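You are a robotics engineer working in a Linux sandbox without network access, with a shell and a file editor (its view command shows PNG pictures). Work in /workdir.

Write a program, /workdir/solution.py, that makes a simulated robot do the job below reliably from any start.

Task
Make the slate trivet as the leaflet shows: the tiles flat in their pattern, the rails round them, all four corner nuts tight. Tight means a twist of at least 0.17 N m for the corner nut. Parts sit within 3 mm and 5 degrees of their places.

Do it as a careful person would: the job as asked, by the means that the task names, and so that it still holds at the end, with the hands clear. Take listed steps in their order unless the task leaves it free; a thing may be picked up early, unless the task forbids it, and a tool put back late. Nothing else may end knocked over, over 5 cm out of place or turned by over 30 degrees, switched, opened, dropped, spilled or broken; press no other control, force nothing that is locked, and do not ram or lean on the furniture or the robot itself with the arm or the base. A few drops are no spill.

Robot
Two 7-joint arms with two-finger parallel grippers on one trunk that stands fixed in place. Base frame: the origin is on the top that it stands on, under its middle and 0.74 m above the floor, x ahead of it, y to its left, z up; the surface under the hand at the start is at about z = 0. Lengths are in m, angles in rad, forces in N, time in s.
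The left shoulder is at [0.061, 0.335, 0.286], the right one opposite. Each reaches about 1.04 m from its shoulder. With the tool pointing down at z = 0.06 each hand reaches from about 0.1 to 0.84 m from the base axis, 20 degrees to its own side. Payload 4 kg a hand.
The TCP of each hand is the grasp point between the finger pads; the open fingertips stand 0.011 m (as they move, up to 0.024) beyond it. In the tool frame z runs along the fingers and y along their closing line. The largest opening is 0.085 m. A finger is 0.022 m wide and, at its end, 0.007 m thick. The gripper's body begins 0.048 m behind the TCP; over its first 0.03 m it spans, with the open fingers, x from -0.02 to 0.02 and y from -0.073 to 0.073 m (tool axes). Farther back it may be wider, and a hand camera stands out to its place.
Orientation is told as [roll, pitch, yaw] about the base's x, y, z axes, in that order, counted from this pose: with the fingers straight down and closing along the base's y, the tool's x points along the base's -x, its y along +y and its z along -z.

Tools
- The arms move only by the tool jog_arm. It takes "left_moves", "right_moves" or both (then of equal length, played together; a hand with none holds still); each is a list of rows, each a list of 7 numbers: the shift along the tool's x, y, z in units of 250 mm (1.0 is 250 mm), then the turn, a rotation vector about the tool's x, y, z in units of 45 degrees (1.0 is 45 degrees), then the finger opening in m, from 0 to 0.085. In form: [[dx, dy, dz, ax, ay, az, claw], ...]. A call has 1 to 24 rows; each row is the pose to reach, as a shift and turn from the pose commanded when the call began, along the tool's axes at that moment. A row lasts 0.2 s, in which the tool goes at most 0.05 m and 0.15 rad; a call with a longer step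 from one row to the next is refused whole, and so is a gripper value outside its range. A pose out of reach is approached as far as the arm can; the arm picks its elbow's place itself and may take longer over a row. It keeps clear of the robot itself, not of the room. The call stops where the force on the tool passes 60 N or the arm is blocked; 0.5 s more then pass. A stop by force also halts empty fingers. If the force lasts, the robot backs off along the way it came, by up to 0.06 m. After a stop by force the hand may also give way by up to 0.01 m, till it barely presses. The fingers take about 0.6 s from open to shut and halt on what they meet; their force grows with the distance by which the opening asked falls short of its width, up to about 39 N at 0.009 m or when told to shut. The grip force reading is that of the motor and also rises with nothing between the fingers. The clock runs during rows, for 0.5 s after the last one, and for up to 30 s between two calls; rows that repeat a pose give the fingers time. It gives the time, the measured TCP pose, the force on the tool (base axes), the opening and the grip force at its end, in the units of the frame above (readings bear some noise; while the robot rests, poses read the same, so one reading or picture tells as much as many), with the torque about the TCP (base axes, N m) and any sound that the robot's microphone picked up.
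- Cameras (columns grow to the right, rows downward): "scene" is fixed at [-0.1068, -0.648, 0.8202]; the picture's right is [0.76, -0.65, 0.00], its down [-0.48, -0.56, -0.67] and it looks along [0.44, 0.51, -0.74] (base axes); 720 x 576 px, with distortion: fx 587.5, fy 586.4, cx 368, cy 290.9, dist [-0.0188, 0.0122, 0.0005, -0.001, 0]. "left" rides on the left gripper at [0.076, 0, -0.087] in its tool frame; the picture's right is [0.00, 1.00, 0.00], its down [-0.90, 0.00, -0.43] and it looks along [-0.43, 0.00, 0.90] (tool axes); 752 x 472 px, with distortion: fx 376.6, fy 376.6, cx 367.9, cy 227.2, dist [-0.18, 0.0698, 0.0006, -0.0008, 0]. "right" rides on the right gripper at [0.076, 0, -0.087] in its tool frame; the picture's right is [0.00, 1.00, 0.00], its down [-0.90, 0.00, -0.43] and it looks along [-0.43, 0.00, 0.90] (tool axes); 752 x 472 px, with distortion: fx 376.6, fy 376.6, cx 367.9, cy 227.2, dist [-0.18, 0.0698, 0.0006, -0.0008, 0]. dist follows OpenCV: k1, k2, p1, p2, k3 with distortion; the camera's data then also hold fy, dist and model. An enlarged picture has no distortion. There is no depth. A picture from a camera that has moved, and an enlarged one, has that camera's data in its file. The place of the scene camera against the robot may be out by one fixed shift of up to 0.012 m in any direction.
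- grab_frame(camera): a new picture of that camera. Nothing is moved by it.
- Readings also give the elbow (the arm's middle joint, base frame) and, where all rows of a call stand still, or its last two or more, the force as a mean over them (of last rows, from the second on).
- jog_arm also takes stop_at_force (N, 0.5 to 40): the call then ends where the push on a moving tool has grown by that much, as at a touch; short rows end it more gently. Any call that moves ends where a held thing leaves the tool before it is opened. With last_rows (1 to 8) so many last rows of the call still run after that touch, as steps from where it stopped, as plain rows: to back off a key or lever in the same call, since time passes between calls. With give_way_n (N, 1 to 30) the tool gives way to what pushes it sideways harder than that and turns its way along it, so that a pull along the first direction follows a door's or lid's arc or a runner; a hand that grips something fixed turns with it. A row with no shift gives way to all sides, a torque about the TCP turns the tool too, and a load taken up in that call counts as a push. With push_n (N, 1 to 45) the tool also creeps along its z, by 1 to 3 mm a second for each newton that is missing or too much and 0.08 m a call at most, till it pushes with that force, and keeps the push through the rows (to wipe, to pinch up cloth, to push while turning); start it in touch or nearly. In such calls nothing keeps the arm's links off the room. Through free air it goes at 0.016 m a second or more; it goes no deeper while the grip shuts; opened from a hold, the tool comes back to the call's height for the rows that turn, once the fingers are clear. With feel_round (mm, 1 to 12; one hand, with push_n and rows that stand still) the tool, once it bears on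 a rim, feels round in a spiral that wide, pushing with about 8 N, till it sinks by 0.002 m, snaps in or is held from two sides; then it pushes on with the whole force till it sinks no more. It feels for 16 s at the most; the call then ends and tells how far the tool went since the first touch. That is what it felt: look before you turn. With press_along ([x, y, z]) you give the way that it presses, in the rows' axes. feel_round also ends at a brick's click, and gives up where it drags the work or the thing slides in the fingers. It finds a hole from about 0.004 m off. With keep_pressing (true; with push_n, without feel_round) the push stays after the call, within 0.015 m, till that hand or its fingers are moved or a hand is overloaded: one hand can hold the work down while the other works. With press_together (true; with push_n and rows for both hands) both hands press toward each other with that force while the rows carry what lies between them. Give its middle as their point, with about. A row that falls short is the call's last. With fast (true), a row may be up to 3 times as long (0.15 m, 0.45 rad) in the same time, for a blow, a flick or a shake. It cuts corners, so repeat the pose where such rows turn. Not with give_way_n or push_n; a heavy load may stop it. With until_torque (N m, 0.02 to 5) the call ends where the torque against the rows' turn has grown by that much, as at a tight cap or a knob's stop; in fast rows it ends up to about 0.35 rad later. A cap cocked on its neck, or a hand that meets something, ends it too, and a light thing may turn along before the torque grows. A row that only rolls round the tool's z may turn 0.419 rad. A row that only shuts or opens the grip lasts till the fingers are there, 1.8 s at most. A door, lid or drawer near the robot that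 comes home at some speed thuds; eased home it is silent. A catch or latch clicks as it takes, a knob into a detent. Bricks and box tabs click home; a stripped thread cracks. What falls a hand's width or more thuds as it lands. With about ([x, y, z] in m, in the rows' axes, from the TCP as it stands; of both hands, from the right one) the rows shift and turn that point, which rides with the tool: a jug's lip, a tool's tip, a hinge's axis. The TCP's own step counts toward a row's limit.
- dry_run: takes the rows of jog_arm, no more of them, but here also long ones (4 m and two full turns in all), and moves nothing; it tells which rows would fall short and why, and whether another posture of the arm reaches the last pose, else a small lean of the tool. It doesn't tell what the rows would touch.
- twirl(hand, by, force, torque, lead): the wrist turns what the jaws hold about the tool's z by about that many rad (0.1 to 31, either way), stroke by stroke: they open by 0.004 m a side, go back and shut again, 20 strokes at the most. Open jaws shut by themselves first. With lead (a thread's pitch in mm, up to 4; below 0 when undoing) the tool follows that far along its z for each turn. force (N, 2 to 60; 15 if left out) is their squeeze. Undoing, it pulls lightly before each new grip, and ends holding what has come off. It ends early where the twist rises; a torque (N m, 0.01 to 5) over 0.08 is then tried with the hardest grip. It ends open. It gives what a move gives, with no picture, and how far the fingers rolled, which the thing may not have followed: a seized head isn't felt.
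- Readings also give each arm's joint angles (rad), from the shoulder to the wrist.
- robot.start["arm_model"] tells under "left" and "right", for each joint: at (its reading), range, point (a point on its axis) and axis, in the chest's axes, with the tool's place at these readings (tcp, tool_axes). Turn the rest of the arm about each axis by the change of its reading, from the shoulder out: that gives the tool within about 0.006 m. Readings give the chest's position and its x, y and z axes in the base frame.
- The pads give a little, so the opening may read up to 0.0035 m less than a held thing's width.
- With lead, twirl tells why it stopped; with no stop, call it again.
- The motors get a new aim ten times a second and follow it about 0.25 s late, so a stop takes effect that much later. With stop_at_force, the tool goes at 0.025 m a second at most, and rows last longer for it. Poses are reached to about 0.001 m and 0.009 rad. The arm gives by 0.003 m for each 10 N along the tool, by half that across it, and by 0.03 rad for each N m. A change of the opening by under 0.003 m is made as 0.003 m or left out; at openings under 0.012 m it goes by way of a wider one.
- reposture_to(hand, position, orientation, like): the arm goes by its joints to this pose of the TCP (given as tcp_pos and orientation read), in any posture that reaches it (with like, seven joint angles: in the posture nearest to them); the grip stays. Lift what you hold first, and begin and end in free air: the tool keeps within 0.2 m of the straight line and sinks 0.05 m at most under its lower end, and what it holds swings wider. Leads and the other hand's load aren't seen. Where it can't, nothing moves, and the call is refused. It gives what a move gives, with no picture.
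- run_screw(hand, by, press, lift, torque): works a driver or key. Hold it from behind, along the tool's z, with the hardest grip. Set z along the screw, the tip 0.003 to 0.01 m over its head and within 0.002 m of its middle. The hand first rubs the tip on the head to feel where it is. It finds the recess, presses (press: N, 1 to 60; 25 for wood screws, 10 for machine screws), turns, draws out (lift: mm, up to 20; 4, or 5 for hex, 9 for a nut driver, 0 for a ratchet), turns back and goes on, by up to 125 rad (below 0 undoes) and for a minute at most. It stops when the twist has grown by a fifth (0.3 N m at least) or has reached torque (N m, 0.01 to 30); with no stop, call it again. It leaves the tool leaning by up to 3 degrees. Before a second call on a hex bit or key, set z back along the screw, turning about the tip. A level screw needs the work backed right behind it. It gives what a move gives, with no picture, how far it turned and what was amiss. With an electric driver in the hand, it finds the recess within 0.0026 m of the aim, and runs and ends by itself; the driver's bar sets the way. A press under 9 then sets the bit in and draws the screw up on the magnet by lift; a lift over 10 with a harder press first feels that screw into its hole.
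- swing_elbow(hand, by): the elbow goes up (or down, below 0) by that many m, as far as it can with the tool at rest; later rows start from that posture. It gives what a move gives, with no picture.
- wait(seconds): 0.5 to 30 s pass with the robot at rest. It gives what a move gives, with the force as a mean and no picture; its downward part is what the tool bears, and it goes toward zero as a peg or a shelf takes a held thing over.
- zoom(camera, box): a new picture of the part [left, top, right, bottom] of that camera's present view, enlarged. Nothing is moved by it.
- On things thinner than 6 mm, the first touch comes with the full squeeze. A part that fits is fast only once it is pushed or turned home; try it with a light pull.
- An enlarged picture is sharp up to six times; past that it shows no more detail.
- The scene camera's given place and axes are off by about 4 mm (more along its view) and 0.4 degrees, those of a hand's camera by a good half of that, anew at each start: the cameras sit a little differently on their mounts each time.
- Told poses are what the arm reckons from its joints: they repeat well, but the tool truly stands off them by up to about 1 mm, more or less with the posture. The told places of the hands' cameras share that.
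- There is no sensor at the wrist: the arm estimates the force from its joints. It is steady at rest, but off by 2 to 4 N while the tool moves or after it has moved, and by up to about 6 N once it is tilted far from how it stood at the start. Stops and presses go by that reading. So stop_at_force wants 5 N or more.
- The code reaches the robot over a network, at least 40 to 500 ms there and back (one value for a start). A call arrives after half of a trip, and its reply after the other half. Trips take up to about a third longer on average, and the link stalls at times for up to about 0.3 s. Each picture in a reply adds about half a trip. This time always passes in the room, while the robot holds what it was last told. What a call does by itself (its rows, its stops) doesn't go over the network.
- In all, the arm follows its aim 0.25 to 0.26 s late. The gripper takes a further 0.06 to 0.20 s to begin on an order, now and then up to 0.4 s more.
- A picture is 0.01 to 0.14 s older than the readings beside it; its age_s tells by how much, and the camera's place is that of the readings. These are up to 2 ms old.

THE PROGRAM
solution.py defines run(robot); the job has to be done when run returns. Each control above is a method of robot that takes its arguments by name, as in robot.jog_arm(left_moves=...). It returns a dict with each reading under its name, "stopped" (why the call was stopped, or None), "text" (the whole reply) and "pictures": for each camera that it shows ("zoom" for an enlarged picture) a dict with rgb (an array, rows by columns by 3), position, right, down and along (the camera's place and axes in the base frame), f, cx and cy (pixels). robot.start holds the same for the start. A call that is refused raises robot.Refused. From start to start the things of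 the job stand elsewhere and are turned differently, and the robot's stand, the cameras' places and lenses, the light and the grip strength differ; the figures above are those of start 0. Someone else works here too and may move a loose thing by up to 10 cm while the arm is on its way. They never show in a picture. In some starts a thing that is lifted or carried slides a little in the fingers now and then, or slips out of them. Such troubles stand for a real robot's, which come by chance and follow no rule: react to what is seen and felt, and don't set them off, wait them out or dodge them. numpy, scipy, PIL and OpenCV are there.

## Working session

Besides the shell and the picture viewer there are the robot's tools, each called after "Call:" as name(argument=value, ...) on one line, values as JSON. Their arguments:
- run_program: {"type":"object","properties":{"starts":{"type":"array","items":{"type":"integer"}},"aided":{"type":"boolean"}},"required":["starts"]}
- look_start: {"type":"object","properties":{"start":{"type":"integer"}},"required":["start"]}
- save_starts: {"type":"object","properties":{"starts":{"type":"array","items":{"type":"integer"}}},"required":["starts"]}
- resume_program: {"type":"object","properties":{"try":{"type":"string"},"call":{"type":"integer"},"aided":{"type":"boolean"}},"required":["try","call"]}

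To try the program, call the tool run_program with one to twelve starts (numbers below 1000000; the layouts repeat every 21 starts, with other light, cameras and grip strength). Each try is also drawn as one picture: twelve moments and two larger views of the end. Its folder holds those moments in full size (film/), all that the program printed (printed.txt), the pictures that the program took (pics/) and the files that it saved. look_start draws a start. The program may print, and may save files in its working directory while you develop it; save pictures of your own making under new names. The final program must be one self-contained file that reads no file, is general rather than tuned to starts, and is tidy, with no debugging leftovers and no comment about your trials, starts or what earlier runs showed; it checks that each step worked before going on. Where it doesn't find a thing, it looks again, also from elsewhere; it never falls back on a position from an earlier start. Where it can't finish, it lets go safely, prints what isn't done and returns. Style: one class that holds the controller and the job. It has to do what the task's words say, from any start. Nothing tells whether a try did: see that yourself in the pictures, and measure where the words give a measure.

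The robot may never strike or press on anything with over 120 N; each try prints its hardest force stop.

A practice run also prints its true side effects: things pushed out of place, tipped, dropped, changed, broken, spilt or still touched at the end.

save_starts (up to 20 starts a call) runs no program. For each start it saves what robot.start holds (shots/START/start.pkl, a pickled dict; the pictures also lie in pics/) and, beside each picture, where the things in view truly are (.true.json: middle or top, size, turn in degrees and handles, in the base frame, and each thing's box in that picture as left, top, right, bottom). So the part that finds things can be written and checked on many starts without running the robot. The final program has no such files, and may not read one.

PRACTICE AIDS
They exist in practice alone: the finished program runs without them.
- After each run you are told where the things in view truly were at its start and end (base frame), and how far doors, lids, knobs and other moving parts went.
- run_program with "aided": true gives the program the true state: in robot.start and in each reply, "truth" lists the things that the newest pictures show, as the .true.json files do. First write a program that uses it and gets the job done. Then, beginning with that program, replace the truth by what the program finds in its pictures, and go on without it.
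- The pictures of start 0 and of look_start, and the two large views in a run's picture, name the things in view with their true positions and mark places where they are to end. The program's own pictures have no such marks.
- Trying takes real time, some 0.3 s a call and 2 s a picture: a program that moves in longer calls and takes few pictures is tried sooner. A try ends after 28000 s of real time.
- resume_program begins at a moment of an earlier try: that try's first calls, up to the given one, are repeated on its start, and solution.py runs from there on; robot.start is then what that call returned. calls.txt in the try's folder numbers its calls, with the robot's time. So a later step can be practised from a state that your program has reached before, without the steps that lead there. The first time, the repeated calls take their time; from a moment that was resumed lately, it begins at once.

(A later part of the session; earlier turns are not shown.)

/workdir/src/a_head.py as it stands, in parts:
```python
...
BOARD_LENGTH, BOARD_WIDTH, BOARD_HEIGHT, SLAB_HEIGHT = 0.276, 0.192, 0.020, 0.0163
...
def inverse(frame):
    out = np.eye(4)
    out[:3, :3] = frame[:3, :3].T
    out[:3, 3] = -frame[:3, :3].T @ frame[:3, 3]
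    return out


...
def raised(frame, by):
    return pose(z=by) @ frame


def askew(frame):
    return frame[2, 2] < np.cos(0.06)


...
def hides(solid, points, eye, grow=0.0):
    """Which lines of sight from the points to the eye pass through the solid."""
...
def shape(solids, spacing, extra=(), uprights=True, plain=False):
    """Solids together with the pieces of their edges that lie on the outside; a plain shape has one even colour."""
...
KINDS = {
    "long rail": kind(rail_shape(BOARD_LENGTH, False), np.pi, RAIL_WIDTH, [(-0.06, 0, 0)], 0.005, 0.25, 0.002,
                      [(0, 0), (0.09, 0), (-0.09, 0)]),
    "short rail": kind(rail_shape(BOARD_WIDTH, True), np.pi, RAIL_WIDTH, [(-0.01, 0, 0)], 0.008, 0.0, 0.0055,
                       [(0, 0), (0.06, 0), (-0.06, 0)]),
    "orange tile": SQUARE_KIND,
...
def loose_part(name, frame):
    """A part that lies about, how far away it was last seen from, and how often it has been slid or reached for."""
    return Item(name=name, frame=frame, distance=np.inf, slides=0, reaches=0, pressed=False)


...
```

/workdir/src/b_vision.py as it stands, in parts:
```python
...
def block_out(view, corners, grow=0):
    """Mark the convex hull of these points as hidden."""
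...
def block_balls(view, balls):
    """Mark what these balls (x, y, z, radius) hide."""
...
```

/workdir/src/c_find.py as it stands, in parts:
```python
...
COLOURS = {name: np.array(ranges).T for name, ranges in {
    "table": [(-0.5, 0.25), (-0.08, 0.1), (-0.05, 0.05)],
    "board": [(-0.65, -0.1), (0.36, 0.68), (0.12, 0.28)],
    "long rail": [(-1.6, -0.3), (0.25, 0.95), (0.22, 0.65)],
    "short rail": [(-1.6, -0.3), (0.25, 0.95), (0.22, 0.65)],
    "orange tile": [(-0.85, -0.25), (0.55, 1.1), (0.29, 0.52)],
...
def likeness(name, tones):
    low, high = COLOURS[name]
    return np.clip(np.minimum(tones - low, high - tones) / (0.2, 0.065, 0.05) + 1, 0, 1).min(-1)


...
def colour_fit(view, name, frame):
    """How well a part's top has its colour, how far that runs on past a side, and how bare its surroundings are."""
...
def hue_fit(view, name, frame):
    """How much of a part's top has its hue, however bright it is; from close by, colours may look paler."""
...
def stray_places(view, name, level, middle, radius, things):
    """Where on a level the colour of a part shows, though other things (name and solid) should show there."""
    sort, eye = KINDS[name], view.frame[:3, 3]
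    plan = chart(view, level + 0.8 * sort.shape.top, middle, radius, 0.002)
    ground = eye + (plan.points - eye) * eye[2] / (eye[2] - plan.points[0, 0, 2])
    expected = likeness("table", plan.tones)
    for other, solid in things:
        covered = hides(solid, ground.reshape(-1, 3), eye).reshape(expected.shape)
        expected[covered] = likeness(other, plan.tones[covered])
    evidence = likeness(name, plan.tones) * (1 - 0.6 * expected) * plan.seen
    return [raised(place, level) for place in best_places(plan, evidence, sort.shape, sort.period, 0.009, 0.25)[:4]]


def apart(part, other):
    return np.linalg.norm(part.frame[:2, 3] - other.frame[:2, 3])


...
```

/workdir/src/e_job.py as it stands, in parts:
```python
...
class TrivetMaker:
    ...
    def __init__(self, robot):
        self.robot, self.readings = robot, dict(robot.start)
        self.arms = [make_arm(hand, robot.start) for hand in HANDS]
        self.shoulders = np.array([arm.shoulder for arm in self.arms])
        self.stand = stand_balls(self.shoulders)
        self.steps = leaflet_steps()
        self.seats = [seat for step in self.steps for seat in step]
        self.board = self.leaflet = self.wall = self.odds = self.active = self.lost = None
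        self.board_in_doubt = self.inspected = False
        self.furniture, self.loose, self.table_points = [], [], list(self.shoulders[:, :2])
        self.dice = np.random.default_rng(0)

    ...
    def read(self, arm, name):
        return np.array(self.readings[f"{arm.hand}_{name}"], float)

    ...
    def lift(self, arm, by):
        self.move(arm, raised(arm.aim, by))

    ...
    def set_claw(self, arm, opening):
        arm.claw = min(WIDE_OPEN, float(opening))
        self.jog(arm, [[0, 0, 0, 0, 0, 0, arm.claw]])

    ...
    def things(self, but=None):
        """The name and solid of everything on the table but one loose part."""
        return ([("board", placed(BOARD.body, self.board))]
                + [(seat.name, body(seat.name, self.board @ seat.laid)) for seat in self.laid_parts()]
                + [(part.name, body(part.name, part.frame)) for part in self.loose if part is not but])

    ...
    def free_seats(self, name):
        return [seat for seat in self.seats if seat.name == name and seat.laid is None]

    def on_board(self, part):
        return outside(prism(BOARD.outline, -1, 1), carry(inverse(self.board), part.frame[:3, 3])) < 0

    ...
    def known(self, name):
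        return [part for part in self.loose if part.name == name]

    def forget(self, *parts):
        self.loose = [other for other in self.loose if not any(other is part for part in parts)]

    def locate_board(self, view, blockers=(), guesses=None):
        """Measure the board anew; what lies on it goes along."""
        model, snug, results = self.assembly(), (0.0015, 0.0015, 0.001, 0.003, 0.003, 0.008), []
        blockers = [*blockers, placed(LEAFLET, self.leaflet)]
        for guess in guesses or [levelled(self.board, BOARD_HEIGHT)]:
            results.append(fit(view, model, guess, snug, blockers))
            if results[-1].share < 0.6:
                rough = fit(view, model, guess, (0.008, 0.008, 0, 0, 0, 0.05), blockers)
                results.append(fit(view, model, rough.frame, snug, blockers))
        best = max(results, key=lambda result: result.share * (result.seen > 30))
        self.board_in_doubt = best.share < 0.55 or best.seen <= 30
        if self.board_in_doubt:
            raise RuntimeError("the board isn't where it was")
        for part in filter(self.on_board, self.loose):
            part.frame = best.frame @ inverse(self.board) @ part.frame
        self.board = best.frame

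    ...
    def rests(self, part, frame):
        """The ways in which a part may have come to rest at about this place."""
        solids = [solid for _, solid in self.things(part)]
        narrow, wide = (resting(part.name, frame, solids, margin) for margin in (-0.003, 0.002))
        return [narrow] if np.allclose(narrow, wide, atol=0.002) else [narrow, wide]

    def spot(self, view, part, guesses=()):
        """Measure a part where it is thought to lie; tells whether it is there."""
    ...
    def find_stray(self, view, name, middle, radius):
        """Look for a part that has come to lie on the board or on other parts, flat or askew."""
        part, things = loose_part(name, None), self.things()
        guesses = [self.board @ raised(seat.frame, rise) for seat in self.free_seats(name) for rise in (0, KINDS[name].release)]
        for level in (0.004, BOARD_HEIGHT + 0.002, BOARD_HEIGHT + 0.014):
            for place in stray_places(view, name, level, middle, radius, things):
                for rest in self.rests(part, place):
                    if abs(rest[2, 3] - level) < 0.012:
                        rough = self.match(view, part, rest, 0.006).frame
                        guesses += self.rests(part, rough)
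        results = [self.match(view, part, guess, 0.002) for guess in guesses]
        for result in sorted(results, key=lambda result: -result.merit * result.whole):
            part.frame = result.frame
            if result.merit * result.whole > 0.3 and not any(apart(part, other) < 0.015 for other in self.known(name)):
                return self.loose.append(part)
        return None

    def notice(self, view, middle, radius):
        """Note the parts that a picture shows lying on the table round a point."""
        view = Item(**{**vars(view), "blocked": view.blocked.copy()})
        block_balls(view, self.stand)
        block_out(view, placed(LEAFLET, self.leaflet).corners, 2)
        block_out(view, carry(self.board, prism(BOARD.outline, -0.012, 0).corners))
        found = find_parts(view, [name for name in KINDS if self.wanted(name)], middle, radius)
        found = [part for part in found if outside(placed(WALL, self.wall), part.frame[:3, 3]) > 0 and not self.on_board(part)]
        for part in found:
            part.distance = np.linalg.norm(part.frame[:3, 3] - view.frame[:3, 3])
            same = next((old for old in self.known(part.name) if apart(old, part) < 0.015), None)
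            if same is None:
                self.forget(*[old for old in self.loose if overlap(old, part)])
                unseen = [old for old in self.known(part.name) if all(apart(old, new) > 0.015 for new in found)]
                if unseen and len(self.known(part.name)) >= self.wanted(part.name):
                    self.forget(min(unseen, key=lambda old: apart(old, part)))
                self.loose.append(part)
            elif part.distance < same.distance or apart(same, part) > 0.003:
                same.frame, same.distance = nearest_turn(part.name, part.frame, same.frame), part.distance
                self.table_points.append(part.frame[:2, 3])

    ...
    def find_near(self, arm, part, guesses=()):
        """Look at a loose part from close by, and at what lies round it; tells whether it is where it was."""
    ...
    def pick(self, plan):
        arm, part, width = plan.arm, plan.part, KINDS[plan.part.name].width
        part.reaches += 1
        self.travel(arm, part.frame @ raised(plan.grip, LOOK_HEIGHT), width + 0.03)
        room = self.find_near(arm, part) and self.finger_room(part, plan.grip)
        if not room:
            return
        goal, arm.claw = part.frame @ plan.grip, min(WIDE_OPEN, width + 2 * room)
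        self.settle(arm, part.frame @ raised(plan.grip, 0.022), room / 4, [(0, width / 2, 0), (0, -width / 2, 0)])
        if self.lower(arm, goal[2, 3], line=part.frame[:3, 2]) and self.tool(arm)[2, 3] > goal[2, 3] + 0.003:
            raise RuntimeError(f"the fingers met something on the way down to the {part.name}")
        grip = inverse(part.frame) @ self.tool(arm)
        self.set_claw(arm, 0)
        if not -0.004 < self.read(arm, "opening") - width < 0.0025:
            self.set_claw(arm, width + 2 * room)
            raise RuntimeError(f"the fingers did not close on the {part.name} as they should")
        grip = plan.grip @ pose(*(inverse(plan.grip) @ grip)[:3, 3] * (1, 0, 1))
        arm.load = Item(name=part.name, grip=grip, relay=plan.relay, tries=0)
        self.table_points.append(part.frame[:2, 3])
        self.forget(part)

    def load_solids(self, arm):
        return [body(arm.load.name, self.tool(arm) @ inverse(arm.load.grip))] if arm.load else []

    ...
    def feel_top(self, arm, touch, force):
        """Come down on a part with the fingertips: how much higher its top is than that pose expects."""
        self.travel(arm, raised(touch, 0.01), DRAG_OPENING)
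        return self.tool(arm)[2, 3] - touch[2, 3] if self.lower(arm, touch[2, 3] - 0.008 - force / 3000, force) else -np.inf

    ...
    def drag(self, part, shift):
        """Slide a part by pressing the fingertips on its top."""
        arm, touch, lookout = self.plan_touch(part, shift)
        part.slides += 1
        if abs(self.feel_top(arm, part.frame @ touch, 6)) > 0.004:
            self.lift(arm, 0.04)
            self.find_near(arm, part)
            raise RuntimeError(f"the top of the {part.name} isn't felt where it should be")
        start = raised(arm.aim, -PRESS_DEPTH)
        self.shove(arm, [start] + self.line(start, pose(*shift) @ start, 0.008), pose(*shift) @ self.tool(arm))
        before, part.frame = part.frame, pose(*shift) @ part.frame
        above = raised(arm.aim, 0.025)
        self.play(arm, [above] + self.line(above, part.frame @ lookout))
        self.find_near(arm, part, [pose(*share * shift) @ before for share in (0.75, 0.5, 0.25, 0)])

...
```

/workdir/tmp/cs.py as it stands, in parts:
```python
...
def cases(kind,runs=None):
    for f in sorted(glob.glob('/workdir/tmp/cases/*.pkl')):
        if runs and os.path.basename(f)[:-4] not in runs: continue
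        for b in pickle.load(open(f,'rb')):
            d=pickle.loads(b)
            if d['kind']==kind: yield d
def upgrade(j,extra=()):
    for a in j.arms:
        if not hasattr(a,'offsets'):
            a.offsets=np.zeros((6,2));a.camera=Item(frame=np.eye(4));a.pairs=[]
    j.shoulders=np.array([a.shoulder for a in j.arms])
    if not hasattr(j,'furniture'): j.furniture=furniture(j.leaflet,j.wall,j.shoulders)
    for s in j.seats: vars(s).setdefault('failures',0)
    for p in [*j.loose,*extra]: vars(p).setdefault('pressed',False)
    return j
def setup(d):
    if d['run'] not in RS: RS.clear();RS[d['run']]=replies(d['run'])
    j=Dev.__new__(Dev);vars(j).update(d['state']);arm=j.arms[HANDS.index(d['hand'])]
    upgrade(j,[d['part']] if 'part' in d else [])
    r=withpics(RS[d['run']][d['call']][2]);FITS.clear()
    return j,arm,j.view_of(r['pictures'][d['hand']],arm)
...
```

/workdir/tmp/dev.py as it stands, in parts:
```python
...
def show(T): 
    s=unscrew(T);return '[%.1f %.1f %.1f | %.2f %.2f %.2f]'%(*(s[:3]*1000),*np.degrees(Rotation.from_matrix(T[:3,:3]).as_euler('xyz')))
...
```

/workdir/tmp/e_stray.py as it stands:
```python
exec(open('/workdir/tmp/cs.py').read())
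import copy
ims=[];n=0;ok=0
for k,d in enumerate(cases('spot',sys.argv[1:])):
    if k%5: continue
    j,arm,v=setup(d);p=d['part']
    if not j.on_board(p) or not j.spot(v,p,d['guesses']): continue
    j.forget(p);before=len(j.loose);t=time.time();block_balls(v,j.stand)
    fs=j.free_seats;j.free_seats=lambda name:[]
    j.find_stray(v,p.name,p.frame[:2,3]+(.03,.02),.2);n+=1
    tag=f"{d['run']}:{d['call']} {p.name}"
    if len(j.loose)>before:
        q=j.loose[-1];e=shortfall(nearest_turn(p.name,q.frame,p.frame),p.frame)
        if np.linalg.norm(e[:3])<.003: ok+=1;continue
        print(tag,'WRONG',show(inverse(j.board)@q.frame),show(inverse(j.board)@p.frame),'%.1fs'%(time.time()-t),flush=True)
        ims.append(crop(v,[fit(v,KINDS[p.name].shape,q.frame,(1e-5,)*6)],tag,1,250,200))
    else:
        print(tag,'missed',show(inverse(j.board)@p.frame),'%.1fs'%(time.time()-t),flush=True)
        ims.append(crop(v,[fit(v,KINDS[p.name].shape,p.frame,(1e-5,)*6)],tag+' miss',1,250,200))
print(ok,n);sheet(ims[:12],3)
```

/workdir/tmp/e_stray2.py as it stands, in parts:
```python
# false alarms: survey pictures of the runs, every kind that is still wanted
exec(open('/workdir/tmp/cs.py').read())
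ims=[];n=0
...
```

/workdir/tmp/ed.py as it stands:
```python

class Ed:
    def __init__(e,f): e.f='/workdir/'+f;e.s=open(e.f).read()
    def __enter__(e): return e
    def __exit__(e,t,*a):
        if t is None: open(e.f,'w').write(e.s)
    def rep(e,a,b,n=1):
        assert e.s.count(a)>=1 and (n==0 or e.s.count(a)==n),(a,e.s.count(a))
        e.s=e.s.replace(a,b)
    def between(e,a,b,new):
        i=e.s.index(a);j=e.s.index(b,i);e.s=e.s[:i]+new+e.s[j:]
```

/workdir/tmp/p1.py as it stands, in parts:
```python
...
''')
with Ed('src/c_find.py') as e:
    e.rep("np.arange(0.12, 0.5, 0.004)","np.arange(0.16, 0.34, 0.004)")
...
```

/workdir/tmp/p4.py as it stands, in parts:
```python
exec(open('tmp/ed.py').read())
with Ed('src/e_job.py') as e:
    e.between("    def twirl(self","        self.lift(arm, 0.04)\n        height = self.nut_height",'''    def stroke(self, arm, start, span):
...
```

```bash
cd /workdir && python - <<'E'
exec(open('tmp/ed.py').read())
with Ed('src/c_find.py') as e:
    e.rep("""    expected = likeness("table", plan.tones)
    for other, solid in things:
        covered = hides(solid, ground.reshape(-1, 3), eye).reshape(expected.shape)
        expected[covered] = likeness(other, plan.tones[covered])
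    evidence = likeness(name, plan.tones) * (1 - 0.6 * expected) * plan.seen
""","""    expected = 0.6 * likeness("table", plan.tones)
    for other, solid in things:
        covered = hides(solid, ground.reshape(-1, 3), eye).reshape(expected.shape)
        expected[covered] = 1 if other[-4:] == name[-4:] == "rail" or other == name else 0.6 * likeness(other, plan.tones[covered])
    evidence = likeness(name, plan.tones) * (1 - expected) * plan.seen
""")
E
cat > tmp/e_stray3.py <<'E'
exec(open('/workdir/tmp/cs.py').read())
def cands(j,v,name,middle):
    out=[];m=j.match
    def match(view,part,guess,reach):
        r=m(view,part,guess,reach)
        if reach==.002 and r.merit*r.whole>.2: out.append(r)
        return r
    j.match=match;n=len(j.loose);j.find_stray(v,name,middle,.2);j.loose=j.loose[:n];del j.match
    return sorted(out,key=lambda r:-r.merit*r.whole)
def row(tag,j,v,name,r):
    print(tag,name,'mw %.2f sh %.2f wh %.2f sup %.2f hue %.2f col %.2f spill %.2f'%(r.merit*r.whole,r.share,r.whole,r.support,hue_fit(v,name,r.frame),*colour_fit(v,name,r.frame)[:2]),show(inverse(j.board)@r.frame),flush=True)
if sys.argv[1]=='t':
  for k,d in enumerate(cases('spot')):
    if k%5: continue
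    j,arm,v=setup(d);p=d['part']
    if not j.on_board(p) or not j.spot(v,p,d['guesses']): continue
    j.forget(p);block_balls(v,j.stand);j.free_seats=lambda name:[];seen=set()
    cs=cands(j,v,p.name,p.frame[:2,3]+(.03,.02))
    if not cs: print(f"NONE {d['run']}:{d['call']}",p.name)
    for r in cs:
        good=np.linalg.norm((r.frame-p.frame)[:3,3])<.003
        if good not in seen: seen.add(good);row(f"{'TRUE' if good else 'WRONG'} {d['run']}:{d['call']}",j,v,p.name,r)
else:
 for kind_,every in (('inspect',3),('load',9)):
  for k,d in enumerate(cases(kind_)):
    if k%every: continue
    j,arm,v=setup(d);block_balls(v,j.stand)
    if arm.load: block_out(v,j.load_solids(arm)[0].corners,3);j.locate_board(v,j.load_solids(arm))
    for name in KINDS:
        if j.free_seats(name):
            for r in [r for r in cands(j,v,name,j.board[:2,3]) if not any(np.linalg.norm((o.frame-r.frame)[:2,3])<.015 for o in j.known(name))][:1]: row(f"FALSE {d['run']}:{d['call']}",j,v,name,r)
E
export OMP_NUM_THREADS=1 OPENBLAS_NUM_THREADS=1; (python tmp/e_stray3.py f > tmp/o2.txt 2>&1 &) ; python tmp/e_stray3.py t | sort -k3,4 -k1,1 -s; sleep 20; cat tmp/o2.txt
```

```text
TRUE 21_0:195 beige tile mw 0.58 sh 1.00 wh 1.00 sup 0.59 hue 1.00 col 1.00 spill 0.00 [88.8 30.6 0.0 | 0.00 -0.00 -179.96]
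TRUE 21_0:221 beige tile mw 0.47 sh 1.00 wh 0.65 sup 0.76 hue 0.97 col 0.97 spill 0.00 [-46.7 -47.1 0.0 | 0.00 -0.00 -0.37]
TRUE 21_0:255 beige tile mw 0.49 sh 0.68 wh 1.00 sup 0.51 hue 1.00 col 0.30 spill 0.00 [-46.7 47.9 0.0 | 0.00 0.00 -90.02]
TRUE 21_13:182 beige tile mw 0.84 sh 1.00 wh 1.00 sup 0.87 hue 1.00 col 1.00 spill 0.00 [-88.9 28.9 -0.0 | 0.00 -0.00 -90.09]
TRUE 21_15:174 beige tile mw 0.41 sh 1.00 wh 0.73 sup 0.58 hue 0.99 col 0.84 spill 0.00 [46.6 47.1 0.0 | 0.00 -0.00 -179.88]
TRUE 21_18:194 beige tile mw 0.56 sh 1.00 wh 0.70 sup 0.83 hue 0.99 col 0.99 spill 0.00 [-46.6 -47.2 0.0 | -0.00 -0.00 0.00]
TRUE 21_2:192 beige tile mw 0.75 sh 0.72 wh 1.00 sup 0.77 hue 1.00 col 1.00 spill 0.17 [89.6 -29.7 0.0 | 0.00 0.00 90.03]
TRUE 21_2:264 beige tile mw 0.53 sh 1.00 wh 0.68 sup 0.82 hue 1.00 col 0.44 spill 0.00 [-46.0 47.2 0.0 | 0.00 0.00 -89.91]
TRUE 21_20:176 beige tile mw 0.47 sh 0.96 wh 0.73 sup 0.67 hue 1.00 col 0.44 spill 0.00 [-45.8 47.4 -0.0 | -0.00 -0.00 -90.22]
TRUE 21_20:210 beige tile mw 0.88 sh 1.00 wh 1.00 sup 0.91 hue 1.00 col 1.00 spill 0.00 [87.9 30.9 0.0 | 0.00 -0.00 179.71]
TRUE 21_4:161 beige tile mw 0.40 sh 0.85 wh 0.70 sup 0.58 hue 1.00 col 0.87 spill 0.00 [46.9 47.3 -0.0 | 0.00 -0.00 179.63]
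TRUE 21_4:229 beige tile mw 0.54 sh 1.00 wh 0.68 sup 0.83 hue 1.00 col 0.19 spill 0.00 [47.0 -46.7 0.0 | -0.00 -0.00 89.84]
TRUE 21_5:180 beige tile mw 0.82 sh 1.00 wh 1.00 sup 0.85 hue 1.00 col 0.98 spill 0.00 [88.1 -29.6 0.0 | -0.00 0.00 90.04]
TRUE 21_5:212 beige tile mw 0.42 sh 0.88 wh 0.70 sup 0.62 hue 1.00 col 0.76 spill 0.00 [-46.4 -47.3 0.0 | 0.00 -0.00 0.09]
TRUE 21_5:271 beige tile mw 0.56 sh 1.00 wh 0.65 sup 0.89 hue 1.00 col 0.52 spill 0.00 [-46.9 46.9 -0.0 | -0.00 -0.00 -90.46]
TRUE 21_5:846 beige tile mw 0.58 sh 1.00 wh 0.68 sup 0.88 hue 1.00 col 0.16 spill 0.00 [46.4 -46.7 0.0 | 0.00 -0.00 89.98]
TRUE 21_7:216 beige tile mw 0.87 sh 1.00 wh 1.00 sup 0.90 hue 1.00 col 0.98 spill 0.00 [87.1 31.0 0.0 | -0.00 -0.00 179.56]
TRUE 21_8:155 beige tile mw 0.67 sh 1.00 wh 1.00 sup 0.69 hue 1.00 col 1.00 spill 0.00 [88.9 28.8 0.0 | 0.00 -0.00 179.78]
TRUE 21_8:242 beige tile mw 0.58 sh 1.00 wh 0.73 sup 0.81 hue 1.00 col 0.82 spill 0.00 [-45.8 -47.4 -0.0 | -0.00 0.00 -0.08]
TRUE 21_9:186 beige tile mw 0.82 sh 0.81 wh 1.00 sup 0.84 hue 1.00 col 1.00 spill 0.22 [-80.0 -29.4 -0.0 | -0.00 -0.00 -0.02]
WRONG 21_0:221 beige tile mw 0.40 sh 0.59 wh 0.73 sup 0.56 hue 0.99 col 0.89 spill 0.00 [-46.9 -50.4 10.1 | -11.27 0.22 -1.96]
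WRONG 21_0:255 beige tile mw 0.43 sh 0.76 wh 1.00 sup 0.47 hue 0.92 col 0.33 spill 0.00 [-50.1 45.5 9.6 | 1.61 12.44 -90.15]
WRONG 21_15:174 beige tile mw 0.34 sh 0.67 wh 0.89 sup 0.39 hue 0.99 col 0.88 spill 0.00 [48.0 49.5 9.9 | -12.92 -0.55 178.15]
WRONG 21_18:194 beige tile mw 0.39 sh 0.54 wh 0.74 sup 0.55 hue 0.97 col 0.97 spill 0.00 [-46.7 -50.4 10.7 | -12.65 -4.96 -1.52]
WRONG 21_2:264 beige tile mw 0.47 sh 0.93 wh 0.73 sup 0.72 hue 0.88 col 0.43 spill 0.00 [-41.7 53.7 13.1 | 1.43 0.64 -89.70]
WRONG 21_20:176 beige tile mw 0.54 sh 0.52 wh 0.68 sup 0.83 hue 1.00 col 0.28 spill 0.00 [-43.5 46.6 7.3 | 19.84 0.24 -90.38]
WRONG 21_4:161 beige tile mw 0.43 sh 0.66 wh 0.95 sup 0.49 hue 0.94 col 0.80 spill 0.00 [49.1 48.7 13.5 | -2.82 5.38 179.87]
WRONG 21_4:229 beige tile mw 0.38 sh 0.61 wh 0.76 sup 0.52 hue 1.00 col 0.38 spill 0.00 [47.7 -49.5 10.7 | 0.49 10.51 91.33]
WRONG 21_5:212 beige tile mw 0.43 sh 0.58 wh 0.87 sup 0.52 hue 0.97 col 0.64 spill 0.00 [-44.5 -45.6 10.5 | 10.17 -15.19 -1.12]
WRONG 21_5:271 beige tile mw 0.38 sh 0.66 wh 0.92 sup 0.43 hue 1.00 col 0.27 spill 0.00 [-48.7 51.9 11.5 | -0.36 13.39 -86.46]
WRONG 21_5:846 beige tile mw 0.47 sh 0.72 wh 0.86 sup 0.59 hue 0.91 col 0.02 spill 0.00 [49.9 -47.1 14.5 | -0.00 3.47 90.32]
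WRONG 21_8:242 beige tile mw 0.40 sh 0.78 wh 0.86 sup 0.47 hue 1.00 col 0.19 spill 0.00 [-46.3 -50.8 10.9 | -12.08 -0.23 -1.94]
WRONG 21_9:186 beige tile mw 0.25 sh 0.55 wh 0.74 sup 0.37 hue 0.91 col 0.91 spill 0.35 [-67.5 33.5 -0.0 | -0.00 0.00 44.86]
TRUE 21_0:376 black tile mw 0.29 sh 0.93 wh 0.82 sup 0.36 hue 1.00 col 1.00 spill 0.00 [89.2 36.3 0.0 | 0.00 -0.00 -0.57]
TRUE 21_0:409 black tile mw 0.28 sh 0.82 wh 0.82 sup 0.36 hue 1.00 col 1.00 spill 0.00 [89.2 36.4 0.0 | 0.00 -0.00 0.50]
TRUE 21_0:433 black tile mw 0.53 sh 0.96 wh 0.79 sup 0.69 hue 1.00 col 0.56 spill 0.65 [111.5 36.5 0.0 | 0.00 -0.00 -0.12]
TRUE 21_0:466 black tile mw 0.42 sh 0.81 wh 1.00 sup 0.43 hue 1.00 col 1.00 spill 0.00 [90.8 36.3 -0.0 | 0.00 -0.00 0.02]
TRUE 21_11:296 black tile mw 0.28 sh 0.64 wh 0.82 sup 0.35 hue 1.00 col 1.00 spill 0.00 [88.5 33.6 -0.0 | 0.00 -0.00 0.22]
TRUE 21_15:308 black tile mw 0.24 sh 0.96 wh 0.82 sup 0.30 hue 1.00 col 1.00 spill 0.00 [-89.5 -34.1 0.0 | -0.00 0.00 0.30]
TRUE 21_15:399 black tile mw 0.29 sh 0.94 wh 0.50 sup 0.61 hue 0.98 col 0.96 spill 0.00 [90.6 36.5 -0.0 | 0.00 -0.00 -0.31]
TRUE 21_18:261 black tile mw 0.41 sh 1.00 wh 0.82 sup 0.52 hue 1.00 col 0.94 spill 0.00 [-108.9 -33.9 -0.0 | 0.00 0.00 0.38]
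TRUE 21_18:289 black tile mw 0.47 sh 0.64 wh 0.82 sup 0.59 hue 1.00 col 1.00 spill 0.00 [89.8 35.0 -0.0 | 0.00 0.00 -0.06]
TRUE 21_20:312 black tile mw 0.67 sh 0.77 wh 0.82 sup 0.83 hue 1.00 col 0.85 spill 0.00 [109.1 35.3 -0.0 | 0.00 0.00 -0.22]
TRUE 21_5:303 black tile mw 0.57 sh 0.71 wh 0.82 sup 0.71 hue 1.00 col 1.00 spill 0.00 [-91.1 -36.6 -0.0 | -0.00 -0.00 0.12]
TRUE 21_5:875 black tile mw 0.26 sh 1.00 wh 0.44 sup 0.60 hue 1.00 col 1.00 spill 0.00 [89.7 35.8 -0.0 | 0.00 -0.00 -0.12]
TRUE 21_7:335 black tile mw 0.36 sh 0.67 wh 0.79 sup 0.47 hue 1.00 col 1.00 spill 0.00 [-89.5 -34.4 -0.0 | -0.00 -0.00 -0.64]
TRUE 21_8:274 black tile mw 0.41 sh 0.96 wh 0.82 sup 0.52 hue 0.99 col 0.99 spill 0.00 [-91.0 -36.3 -0.0 | -0.00 0.00 -0.01]
TRUE 21_8:307 black tile mw 0.29 sh 0.71 wh 0.82 sup 0.37 hue 0.98 col 0.98 spill 0.00 [88.9 35.8 0.0 | -0.00 -0.00 0.54]
TRUE 21_8:391 black tile mw 0.30 sh 0.71 wh 1.00 sup 0.31 hue 1.00 col 1.00 spill 0.00 [89.1 35.8 -0.0 | -0.00 -0.00 -0.25]
TRUE 21_9:255 black tile mw 0.24 sh 0.86 wh 0.82 sup 0.30 hue 1.00 col 1.00 spill 0.00 [-89.4 -34.0 -0.0 | -0.00 -0.00 -0.03]
TRUE 21_9:286 black tile mw 0.24 sh 0.61 wh 0.82 sup 0.30 hue 1.00 col 1.00 spill 0.00 [88.8 34.8 0.0 | 0.00 -0.00 1.01]
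TRUE 21_9:342 black tile mw 0.32 sh 0.68 wh 1.00 sup 0.33 hue 1.00 col 1.00 spill 0.76 [88.3 35.2 -0.0 | -0.00 0.00 0.21]
WRONG 21_0:376 black tile mw 0.27 sh 0.69 wh 0.89 sup 0.31 hue 1.00 col 1.00 spill 0.00 [87.2 38.4 6.2 | 1.09 21.86 0.41]
WRONG 21_0:433 black tile mw 0.45 sh 0.71 wh 0.71 sup 0.66 hue 1.00 col 0.58 spill 0.00 [111.3 31.1 5.3 | -10.38 -2.82 -0.80]
WRONG 21_0:466 black tile mw 0.20 sh 0.62 wh 0.85 sup 0.26 hue 0.88 col 0.88 spill 0.00 [90.7 40.0 14.0 | 3.52 -0.33 0.27]
WRONG 21_11:296 black tile mw 0.31 sh 0.59 wh 1.00 sup 0.33 hue 0.96 col 0.96 spill 0.00 [87.3 31.9 13.8 | 13.34 14.46 1.81]
WRONG 21_15:399 black tile mw 0.31 sh 0.88 wh 1.00 sup 0.32 hue 0.97 col 0.95 spill 0.00 [93.1 42.5 13.2 | 4.83 2.14 -1.22]
WRONG 21_18:261 black tile mw 0.47 sh 0.61 wh 0.82 sup 0.59 hue 1.00 col 0.91 spill 0.00 [-109.8 -38.4 9.2 | -6.97 -1.78 -0.60]
WRONG 21_18:289 black tile mw 0.32 sh 0.84 wh 0.94 sup 0.35 hue 1.00 col 1.00 spill 0.00 [87.1 33.5 4.9 | 0.01 16.49 0.05]
WRONG 21_20:312 black tile mw 0.47 sh 0.82 wh 0.82 sup 0.59 hue 1.00 col 0.71 spill 0.00 [108.4 30.6 4.8 | 11.52 1.32 1.16]
WRONG 21_5:303 black tile mw 0.33 sh 0.82 wh 1.00 sup 0.34 hue 1.00 col 1.00 spill 0.00 [-88.8 -32.5 5.0 | -0.13 -14.05 0.26]
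WRONG 21_5:875 black tile mw 0.32 sh 0.78 wh 0.79 sup 0.41 hue 1.00 col 0.99 spill 0.00 [85.3 39.0 12.7 | 1.98 -1.87 0.48]
WRONG 21_7:335 black tile mw 0.33 sh 0.82 wh 0.94 sup 0.36 hue 1.00 col 1.00 spill 0.00 [-87.2 -36.7 6.7 | -1.02 -21.39 0.10]
WRONG 21_8:274 black tile mw 0.21 sh 0.58 wh 0.97 sup 0.24 hue 0.88 col 0.88 spill 0.00 [-90.9 -39.5 13.8 | -3.46 -0.31 -0.40]
WRONG 21_8:391 black tile mw 0.24 sh 0.56 wh 1.00 sup 0.25 hue 0.96 col 0.96 spill 0.00 [88.6 36.1 14.1 | 3.27 -0.01 -0.12]
WRONG 21_9:255 black tile mw 0.29 sh 0.58 wh 0.97 sup 0.31 hue 1.00 col 1.00 spill 0.00 [-88.4 -35.5 6.5 | 0.80 -15.10 -0.34]
WRONG 21_9:286 black tile mw 0.25 sh 0.52 wh 0.97 sup 0.26 hue 1.00 col 1.00 spill 0.00 [86.8 32.3 6.7 | -0.01 16.18 0.38]
WRONG 21_9:342 black tile mw 0.25 sh 0.52 wh 0.97 sup 0.26 hue 1.00 col 0.91 spill 0.00 [86.7 35.3 14.0 | 3.18 -0.02 0.54]
TRUE 21_0:130 green tile mw 0.67 sh 1.00 wh 1.00 sup 0.69 hue 1.00 col 1.00 spill 0.00 [48.7 -10.4 0.0 | -0.00 -0.00 -44.96]
TRUE 21_0:165 green tile mw 0.51 sh 0.95 wh 1.00 sup 0.52 hue 1.00 col 1.00 spill 0.00 [-34.9 -0.0 -0.0 | 0.00 -0.00 -45.26]
TRUE 21_11:158 green tile mw 0.75 sh 1.00 wh 1.00 sup 0.77 hue 1.00 col 1.00 spill 0.00 [34.8 -0.5 -0.0 | -0.00 -0.00 -135.03]
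TRUE 21_13:150 green tile mw 0.61 sh 1.00 wh 1.00 sup 0.63 hue 1.00 col 1.00 spill 0.00 [34.6 -0.1 0.0 | 0.00 0.00 -44.43]
TRUE 21_18:130 green tile mw 0.55 sh 0.97 wh 1.00 sup 0.57 hue 1.00 col 1.00 spill 0.00 [35.7 1.4 0.0 | 0.00 0.00 -135.14]
TRUE 21_5:146 green tile mw 0.62 sh 1.00 wh 1.00 sup 0.64 hue 1.00 col 1.00 spill 0.00 [-36.0 0.0 0.0 | -0.00 0.00 -135.29]
TRUE 21_7:181 green tile mw 0.61 sh 0.80 wh 1.00 sup 0.63 hue 1.00 col 1.00 spill 0.00 [-34.8 0.5 0.0 | 0.00 0.00 -45.16]
TRUE 21_8:119 green tile mw 0.51 sh 0.75 wh 1.00 sup 0.53 hue 1.00 col 1.00 spill 0.00 [-35.0 -0.4 0.0 | 0.00 0.00 -45.03]
TRUE 21_9:118 green tile mw 0.40 sh 0.53 wh 1.00 sup 0.41 hue 1.00 col 1.00 spill 0.00 [-35.5 0.3 0.0 | -0.00 -0.00 -45.15]
TRUE 21_9:151 green tile mw 0.72 sh 1.00 wh 1.00 sup 0.75 hue 1.00 col 1.00 spill 0.00 [35.5 -0.6 0.0 | -0.00 0.00 -45.01]
WRONG 21_0:130 green tile mw 0.51 sh 0.79 wh 1.00 sup 0.53 hue 1.00 col 1.00 spill 0.00 [47.3 -11.2 5.9 | -16.66 -2.32 -46.28]
WRONG 21_0:165 green tile mw 0.40 sh 0.53 wh 1.00 sup 0.41 hue 1.00 col 1.00 spill 0.00 [-31.7 -4.1 12.4 | 7.85 -13.19 -47.54]
WRONG 21_11:158 green tile mw 0.53 sh 0.75 wh 0.75 sup 0.72 hue 1.00 col 1.00 spill 0.00 [33.5 -3.0 6.2 | -1.63 -7.90 -134.05]
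WRONG 21_13:150 green tile mw 0.48 sh 0.69 wh 1.00 sup 0.50 hue 1.00 col 1.00 spill 0.00 [32.6 -2.8 8.1 | -9.57 2.37 -43.66]
WRONG 21_18:130 green tile mw 0.31 sh 0.62 wh 0.66 sup 0.48 hue 1.00 col 1.00 spill 0.00 [34.1 2.0 5.0 | -12.52 -0.21 -134.65]
WRONG 21_5:146 green tile mw 0.29 sh 0.62 wh 1.00 sup 0.30 hue 1.00 col 1.00 spill 0.00 [-36.1 -2.8 5.8 | 12.42 4.42 -136.56]
WRONG 21_7:181 green tile mw 0.36 sh 0.70 wh 1.00 sup 0.37 hue 1.00 col 1.00 spill 0.00 [-33.1 1.3 3.1 | 0.73 12.77 -135.40]
WRONG 21_8:119 green tile mw 0.29 sh 0.56 wh 1.00 sup 0.30 hue 1.00 col 1.00 spill 0.00 [-33.0 1.8 11.4 | 12.58 -5.77 -44.40]
WRONG 21_9:118 green tile mw 0.41 sh 0.78 wh 1.00 sup 0.42 hue 1.00 col 1.00 spill 0.00 [-35.4 -2.5 7.3 | 12.10 -8.62 -48.68]
WRONG 21_9:151 green tile mw 0.57 sh 0.67 wh 0.75 sup 0.78 hue 1.00 col 1.00 spill 0.00 [33.8 -3.0 6.9 | -7.85 1.82 -44.48]
TRUE 21_0:320 grey tile mw 0.67 sh 1.00 wh 0.82 sup 0.84 hue 1.00 col 0.69 spill 0.00 [-108.0 34.3 0.0 | 0.00 0.00 0.01]
TRUE 21_0:351 grey tile mw 0.62 sh 1.00 wh 0.82 sup 0.78 hue 1.00 col 0.96 spill 0.00 [109.6 -34.5 0.0 | 0.00 -0.00 -0.09]
TRUE 21_15:364 grey tile mw 0.72 sh 1.00 wh 0.79 sup 0.94 hue 0.99 col 0.40 spill 0.00 [-107.5 35.6 0.0 | -0.00 0.00 -0.01]
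TRUE 21_2:362 grey tile mw 0.44 sh 0.71 wh 0.82 sup 0.55 hue 1.00 col 0.06 spill 0.12 [-88.7 35.4 -0.0 | -0.00 -0.00 -0.05]
TRUE 21_20:384 grey tile mw 0.72 sh 0.96 wh 0.82 sup 0.90 hue 1.00 col 0.09 spill 0.00 [-90.6 34.9 0.0 | -0.00 0.00 -0.52]
TRUE 21_5:386 grey tile mw 0.61 sh 1.00 wh 0.82 sup 0.77 hue 0.98 col 0.37 spill 0.00 [90.8 -34.8 0.0 | 0.00 -0.00 -0.06]
TRUE 21_8:335 grey tile mw 0.34 sh 0.86 wh 0.82 sup 0.54 hue 0.65 col 0.54 spill 0.00 [88.7 -34.7 -0.0 | -0.00 -0.00 0.59]
TRUE 21_8:365 grey tile mw 0.63 sh 1.00 wh 0.78 sup 0.83 hue 1.00 col 0.18 spill 0.60 [-108.9 33.8 -0.0 | -0.00 0.00 -0.17]
TRUE 21_9:315 grey tile mw 0.45 sh 0.82 wh 0.82 sup 0.56 hue 1.00 col 0.01 spill 0.14 [-91.1 34.8 0.0 | -0.00 0.00 -0.03]
WRONG 21_0:320 grey tile mw 0.48 sh 0.73 wh 0.92 sup 0.54 hue 1.00 col 0.79 spill 0.00 [-108.5 35.8 7.6 | 13.13 -1.71 1.10]
WRONG 21_0:351 grey tile mw 0.57 sh 0.61 wh 0.82 sup 0.71 hue 1.00 col 0.96 spill 0.28 [108.5 -39.6 10.3 | -7.38 -0.78 -0.86]
WRONG 21_15:364 grey tile mw 0.48 sh 0.62 wh 0.71 sup 0.71 hue 1.00 col 0.15 spill 0.00 [-107.7 30.5 5.0 | -10.40 -2.59 -0.97]
WRONG 21_2:362 grey tile mw 0.30 sh 0.53 wh 1.00 sup 0.31 hue 1.00 col 0.83 spill 0.00 [-91.9 37.8 8.8 | 10.51 -0.85 3.59]
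WRONG 21_20:384 grey tile mw 0.26 sh 0.75 wh 0.94 sup 0.29 hue 1.00 col 0.02 spill 0.06 [-89.5 36.0 5.7 | 0.32 -15.51 -0.30]
WRONG 21_5:386 grey tile mw 0.26 sh 0.64 wh 0.97 sup 0.30 hue 0.86 col 0.83 spill 0.00 [90.6 -38.1 14.1 | -3.26 -0.64 -0.42]
WRONG 21_8:335 grey tile mw 0.26 sh 0.77 wh 0.88 sup 0.40 hue 0.60 col 0.51 spill 0.00 [88.5 -35.0 3.3 | 0.17 11.51 -0.06]
WRONG 21_8:365 grey tile mw 0.51 sh 0.78 wh 1.00 sup 0.53 hue 1.00 col 0.24 spill 0.50 [-107.7 26.3 7.9 | -4.20 0.65 0.51]
WRONG 21_9:315 grey tile mw 0.33 sh 0.70 wh 0.88 sup 0.38 hue 1.00 col 0.00 spill 0.24 [-89.6 35.8 7.1 | -4.30 -13.09 0.80]
TRUE 21_13:80 long rail mw 0.33 sh 0.80 wh 0.86 sup 0.39 hue 1.00 col 1.00 spill 0.19 [-0.1 -83.4 -0.0 | -0.00 -0.00 -0.25]
TRUE 21_20:72 long rail mw 0.40 sh 0.81 wh 0.85 sup 0.48 hue 1.00 col 1.00 spill 0.00 [-1.0 -83.3 -0.0 | -0.00 -0.00 -0.60]
TRUE 21_4:66 long rail mw 0.56 sh 0.98 wh 0.82 sup 0.71 hue 1.00 col 1.00 spill 0.33 [-0.3 -83.1 0.0 | -0.00 0.00 0.15]
WRONG 21_18:63 long rail mw 0.35 sh 0.84 wh 0.87 sup 0.42 hue 1.00 col 1.00 spill 0.00 [11.4 -83.7 0.0 | -0.00 -0.00 -0.48]
WRONG 21_4:66 long rail mw 0.22 sh 0.78 wh 0.42 sup 0.65 hue 0.75 col 0.46 spill 1.00 [-10.3 55.8 7.1 | 30.43 0.01 0.04]
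WRONG 21_0:537 nut mw 0.42 sh 0.75 wh 1.00 sup 0.43 hue 1.00 col 1.00 spill 1.00 [125.1 85.0 16.0 | 0.00 0.00 -88.20]
WRONG 21_18:565 nut mw 0.34 sh 0.67 wh 1.00 sup 0.39 hue 0.83 col 0.82 spill 0.00 [180.5 -278.4 -19.1 | 0.09 0.08 -138.36]
WRONG 21_20:580 nut mw 0.45 sh 0.75 wh 1.00 sup 0.47 hue 1.00 col 1.00 spill 1.00 [122.2 -85.2 16.0 | -0.00 -0.00 -130.52]
WRONG 21_5:787 nut mw 0.50 sh 0.92 wh 1.00 sup 0.51 hue 1.00 col 1.00 spill 1.00 [-125.2 -80.3 16.0 | -0.00 -0.00 -174.39]
TRUE 21_0:91 orange tile mw 0.44 sh 0.97 wh 1.00 sup 0.46 hue 0.99 col 0.82 spill 0.00 [0.6 -35.2 0.0 | -0.00 -0.00 -45.19]
TRUE 21_11:81 orange tile mw 0.77 sh 0.94 wh 1.00 sup 0.80 hue 0.99 col 0.98 spill 0.00 [0.2 33.1 -0.0 | 0.00 -0.00 -135.01]
TRUE 21_13:117 orange tile mw 0.60 sh 0.88 wh 1.00 sup 0.63 hue 0.97 col 0.88 spill 0.00 [-6.7 -28.5 -0.0 | 0.00 -0.00 -44.82]
TRUE 21_2:123 orange tile mw 0.45 sh 1.00 wh 1.00 sup 0.47 hue 1.00 col 0.96 spill 0.31 [-0.2 34.8 -0.0 | -0.00 -0.00 -45.13]
TRUE 21_20:104 orange tile mw 0.51 sh 0.78 wh 1.00 sup 0.52 hue 1.00 col 1.00 spill 0.00 [-8.7 29.4 0.0 | -0.00 -0.00 -45.66]
TRUE 21_20:414 orange tile mw 0.47 sh 0.75 wh 1.00 sup 0.48 hue 1.00 col 0.67 spill 0.00 [-0.3 -35.2 0.0 | 0.00 -0.00 -45.15]
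TRUE 21_4:96 orange tile mw 0.80 sh 1.00 wh 1.00 sup 0.82 hue 1.00 col 1.00 spill 0.00 [4.8 -31.7 0.0 | -0.00 -0.00 -45.29]
TRUE 21_5:84 orange tile mw 0.62 sh 0.66 wh 1.00 sup 0.64 hue 1.00 col 1.00 spill 0.00 [1.0 32.7 -0.0 | 0.00 0.00 -135.46]
TRUE 21_7:114 orange tile mw 0.71 sh 0.97 wh 1.00 sup 0.73 hue 1.00 col 1.00 spill 0.61 [0.7 34.0 0.0 | 0.00 0.00 -135.13]
TRUE 21_7:145 orange tile mw 0.70 sh 0.97 wh 1.00 sup 0.73 hue 1.00 col 1.00 spill 0.00 [-2.4 -33.1 0.0 | -0.00 0.00 -134.75]
WRONG 21_0:91 orange tile mw 0.38 sh 0.53 wh 1.00 sup 0.40 hue 0.98 col 0.77 spill 0.00 [2.3 -37.8 7.2 | -6.94 -8.33 -42.67]
WRONG 21_13:117 orange tile mw 0.32 sh 0.52 wh 0.88 sup 0.40 hue 0.90 col 0.76 spill 0.00 [-5.0 -28.8 6.2 | 10.51 -2.15 -46.16]
WRONG 21_2:123 orange tile mw 0.35 sh 0.81 wh 1.00 sup 0.36 hue 1.00 col 0.94 spill 0.67 [-0.9 33.9 3.6 | -11.79 -0.08 -44.98]
WRONG 21_20:414 orange tile mw 0.25 sh 0.53 wh 1.00 sup 0.26 hue 0.99 col 0.42 spill 0.00 [-1.7 -39.4 14.2 | -2.33 -2.34 -44.99]
WRONG 21_5:84 orange tile mw 0.39 sh 0.59 wh 1.00 sup 0.41 hue 1.00 col 0.98 spill 0.00 [-1.7 33.4 8.1 | -16.14 0.86 -135.63]
WRONG 21_7:114 orange tile mw 0.54 sh 0.77 wh 0.97 sup 0.58 hue 1.00 col 1.00 spill 0.62 [-1.9 38.1 8.5 | -5.87 -0.06 -135.26]
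WRONG 21_7:145 orange tile mw 0.60 sh 0.66 wh 1.00 sup 0.62 hue 1.00 col 1.00 spill 0.00 [-3.5 -31.2 4.1 | -2.49 0.49 -134.76]
TRUE 21_18:396 short rail mw 0.43 sh 0.97 wh 0.89 sup 0.64 hue 0.61 col 0.61 spill 0.00 [-125.3 0.3 -0.0 | -0.00 -0.00 -89.77]
TRUE 21_5:417 short rail mw 0.51 sh 0.97 wh 0.83 sup 0.68 hue 0.87 col 0.73 spill 0.00 [125.7 -1.1 0.0 | 0.00 -0.00 -90.14]
TRUE 21_5:584 short rail mw 0.56 sh 0.91 wh 0.92 sup 0.62 hue 1.00 col 1.00 spill 0.00 [-125.4 -0.3 0.0 | 0.00 -0.00 -90.06]
WRONG 21_18:396 short rail mw 0.36 sh 0.80 wh 0.95 sup 0.50 hue 0.62 col 0.62 spill 0.00 [-122.1 -8.2 9.4 | 10.39 -6.46 -89.27]
WRONG 21_5:417 short rail mw 0.50 sh 0.81 wh 1.00 sup 0.56 hue 0.87 col 0.65 spill 0.00 [124.7 10.7 14.2 | -0.01 1.74 -90.01]
WRONG 21_5:584 short rail mw 0.51 sh 0.87 wh 0.94 sup 0.56 hue 1.00 col 1.00 spill 0.00 [-123.9 2.3 10.0 | 1.02 4.48 -90.18]
FALSE 21_0:358 nut mw 0.36 sh 0.76 wh 1.00 sup 0.42 hue 0.81 col 0.49 spill 1.00 [-113.2 48.4 9.9 | 53.00 -0.05 -87.30]
FALSE 21_18:365 nut mw 0.39 sh 0.88 wh 0.94 sup 0.43 hue 1.00 col 0.93 spill 1.00 [-113.7 -35.1 10.3 | 45.98 32.20 -117.38]
FALSE 21_5:404 nut mw 0.44 sh 0.76 wh 1.00 sup 0.47 hue 0.96 col 0.74 spill 1.00 [112.7 -44.9 9.7 | -2.36 -50.25 -174.54]
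FALSE 21_8:389 nut mw 0.44 sh 0.94 wh 0.94 sup 0.53 hue 0.86 col 0.44 spill 0.00 [-114.2 -57.1 7.4 | 50.58 0.01 -91.25]
FALSE 21_0:45 orange tile mw 0.28 sh 0.77 wh 0.76 sup 0.38 hue 0.95 col 0.13 spill 0.00 [1.0 -34.4 -0.0 | -0.00 -0.00 -134.92]
FALSE 21_0:229 nut mw 0.21 sh 0.75 wh 0.67 sup 0.48 hue 0.44 col 0.44 spill 1.00 [-77.6 -157.7 -18.9 | 0.10 -0.09 -87.92]
FALSE 21_0:578 nut mw 0.21 sh 0.71 wh 0.58 sup 0.45 hue 0.74 col 0.74 spill 1.00 [129.5 -86.8 16.0 | 0.00 0.00 -0.00]
FALSE 21_13:136 short rail mw 0.22 sh 0.68 wh 0.63 sup 0.38 hue 0.96 col 0.96 spill 1.00 [25.9 -55.4 10.5 | 7.32 7.80 -1.22]
FALSE 21_13:136 nut mw 0.31 sh 0.67 wh 1.00 sup 0.39 hue 0.71 col 0.60 spill 1.00 [-35.0 42.4 11.9 | 30.27 15.22 -118.21]
FALSE 21_18:254 nut mw 0.27 sh 0.69 wh 1.00 sup 0.31 hue 0.82 col 0.44 spill 0.65 [-96.4 -98.5 6.0 | -60.31 0.02 -177.09]
FALSE 21_4:190 short rail mw 0.27 sh 0.70 wh 0.60 sup 0.47 hue 0.95 col 0.60 spill 0.42 [-126.1 -5.3 -0.0 | 0.00 -0.00 -89.93]
FALSE 21_4:190 nut mw 0.34 sh 0.72 wh 1.00 sup 0.36 hue 0.97 col 0.97 spill 1.00 [-84.6 -61.1 10.9 | 20.42 -33.01 -92.87]
FALSE 21_5:375 nut mw 0.34 sh 0.71 wh 1.00 sup 0.35 hue 1.00 col 1.00 spill 1.00 [83.0 -6.4 6.9 | -29.20 -15.22 -170.58]
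FALSE 21_7:71 long rail mw 0.29 sh 0.74 wh 0.66 sup 0.57 hue 0.67 col 0.65 spill 0.00 [11.8 172.1 -10.9 | 3.98 -2.47 -9.35]
```

```bash
cd /workdir && python - <<'E'
exec(open('tmp/ed.py').read())
with Ed('src/c_find.py') as e:
    e.rep("""        expected[covered] = 1 if other[-4:] == name[-4:] == "rail" or other == name else 0.6 * likeness(other, plan.tones[covered])
""","""        alike = np.array_equal(COLOURS[other], COLOURS[name])
        expected[covered] = 1 if alike else 0.6 * likeness(other, plan.tones[covered])
""")
with Ed('src/e_job.py') as e:
    e.between("""        part, things = loose_part(name, None), self.things()""","""    def notice(self""","""        part, sort, things = loose_part(name, None), KINDS[name], self.things()
        guesses = [self.board @ raised(seat.frame, rise) for seat in self.free_seats(name) for rise in (0, sort.release)
                   if not sort.shape.plain]
        for level in (0.004, BOARD_HEIGHT + 0.002, BOARD_HEIGHT + 0.014):
            for place in stray_places(view, name, level, middle, radius, things):
                for rest in self.rests(part, place):
                    if abs(rest[2, 3] - level) < 0.012:
                        guesses += self.rests(part, self.match(view, part, rest, 0.006).frame)
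        best = 0.22 if sort.shape.plain else 0.32
        for result in [self.match(view, part, guess, 0.002) for guess in guesses if guess[2, 2] > 0.87]:
            merit = result.merit * result.whole * (0.75 if askew(result.frame) else 1)
            if (merit > best and not any(apart(result, other) < 0.015 for other in self.known(name))
                    and not any(np.linalg.norm(result.frame[:3, 3] - place) < 0.004 for place in self.phantoms)):
                best, part.frame = merit, result.frame
        if part.frame is not None:
            self.loose.append(part)

""")
    e.rep("""        self.furniture, self.loose, self.table_points = [], [], list(self.shoulders[:, :2])""",
          """        self.furniture, self.loose, self.phantoms, self.table_points = [], [], [], list(self.shoulders[:, :2])""")
    e.rep("""    def locate_board(self""","""    def dismiss(self, part):
        \"\"\"A part isn't felt where it seemed to lie: it has to be looked for elsewhere.\"\"\"
        self.forget(part)
        self.lost = part
        self.phantoms.append(part.frame[:3, 3])

    def locate_board(self""")
    e.rep("""        if not -0.004 < self.read(arm, "opening") - width < 0.0025:
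            self.set_claw(arm, width + 2 * room)
""","""        if not -0.004 < self.read(arm, "opening") - width < 0.0025:
            if self.read(arm, "opening") < width / 3:
                self.dismiss(part)
            self.set_claw(arm, width + 2 * room)
""")
    e.rep("""        if abs(self.feel_top(arm, part.frame @ touch, 6)) > 0.004:
            self.lift(arm, 0.04)
            self.find_near(arm, part)
""","""        height = self.feel_top(arm, part.frame @ touch, 6)
        if abs(height) > 0.004:
            self.lift(arm, 0.04)
            if height < 0:
                self.dismiss(part)
            self.find_near(arm, part)
""")
E
sed -i "s/    for s in j.seats: vars(s).setdefault('failures',0)/    vars(j).setdefault('phantoms',[])\n&/" tmp/cs.py
export OMP_NUM_THREADS=1 OPENBLAS_NUM_THREADS=1; sed -i 's/fs=j.free_seats;j.free_seats=lambda name:\[\]/pass/' tmp/e_stray.py; (python tmp/e_stray2.py > tmp/o2.txt 2>&1 &) ; python tmp/e_stray.py; sleep 30; cat tmp/o2.txt
```

```text
21_5:875 black tile WRONG [85.3 39.0 12.7 | 1.98 -1.87 0.48] [89.7 35.8 0.1 | -0.21 -0.21 -0.13] 0.9s
78 79
21_0:45 orange tile [-98.7 36.5 0.0 | 0.00 -0.00 -0.55] 0.7s
21_5:375 nut [86.6 -6.9 0.0 | 0.00 0.00 -174.78] 1.1s
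21_8:108 short rail [7.3 76.5 16.0 | 0.00 -0.00 -0.16] 1.7s
21_8:360 nut [-89.0 -0.9 12.0 | -0.00 -0.00 -84.64] 1.2s
123
```

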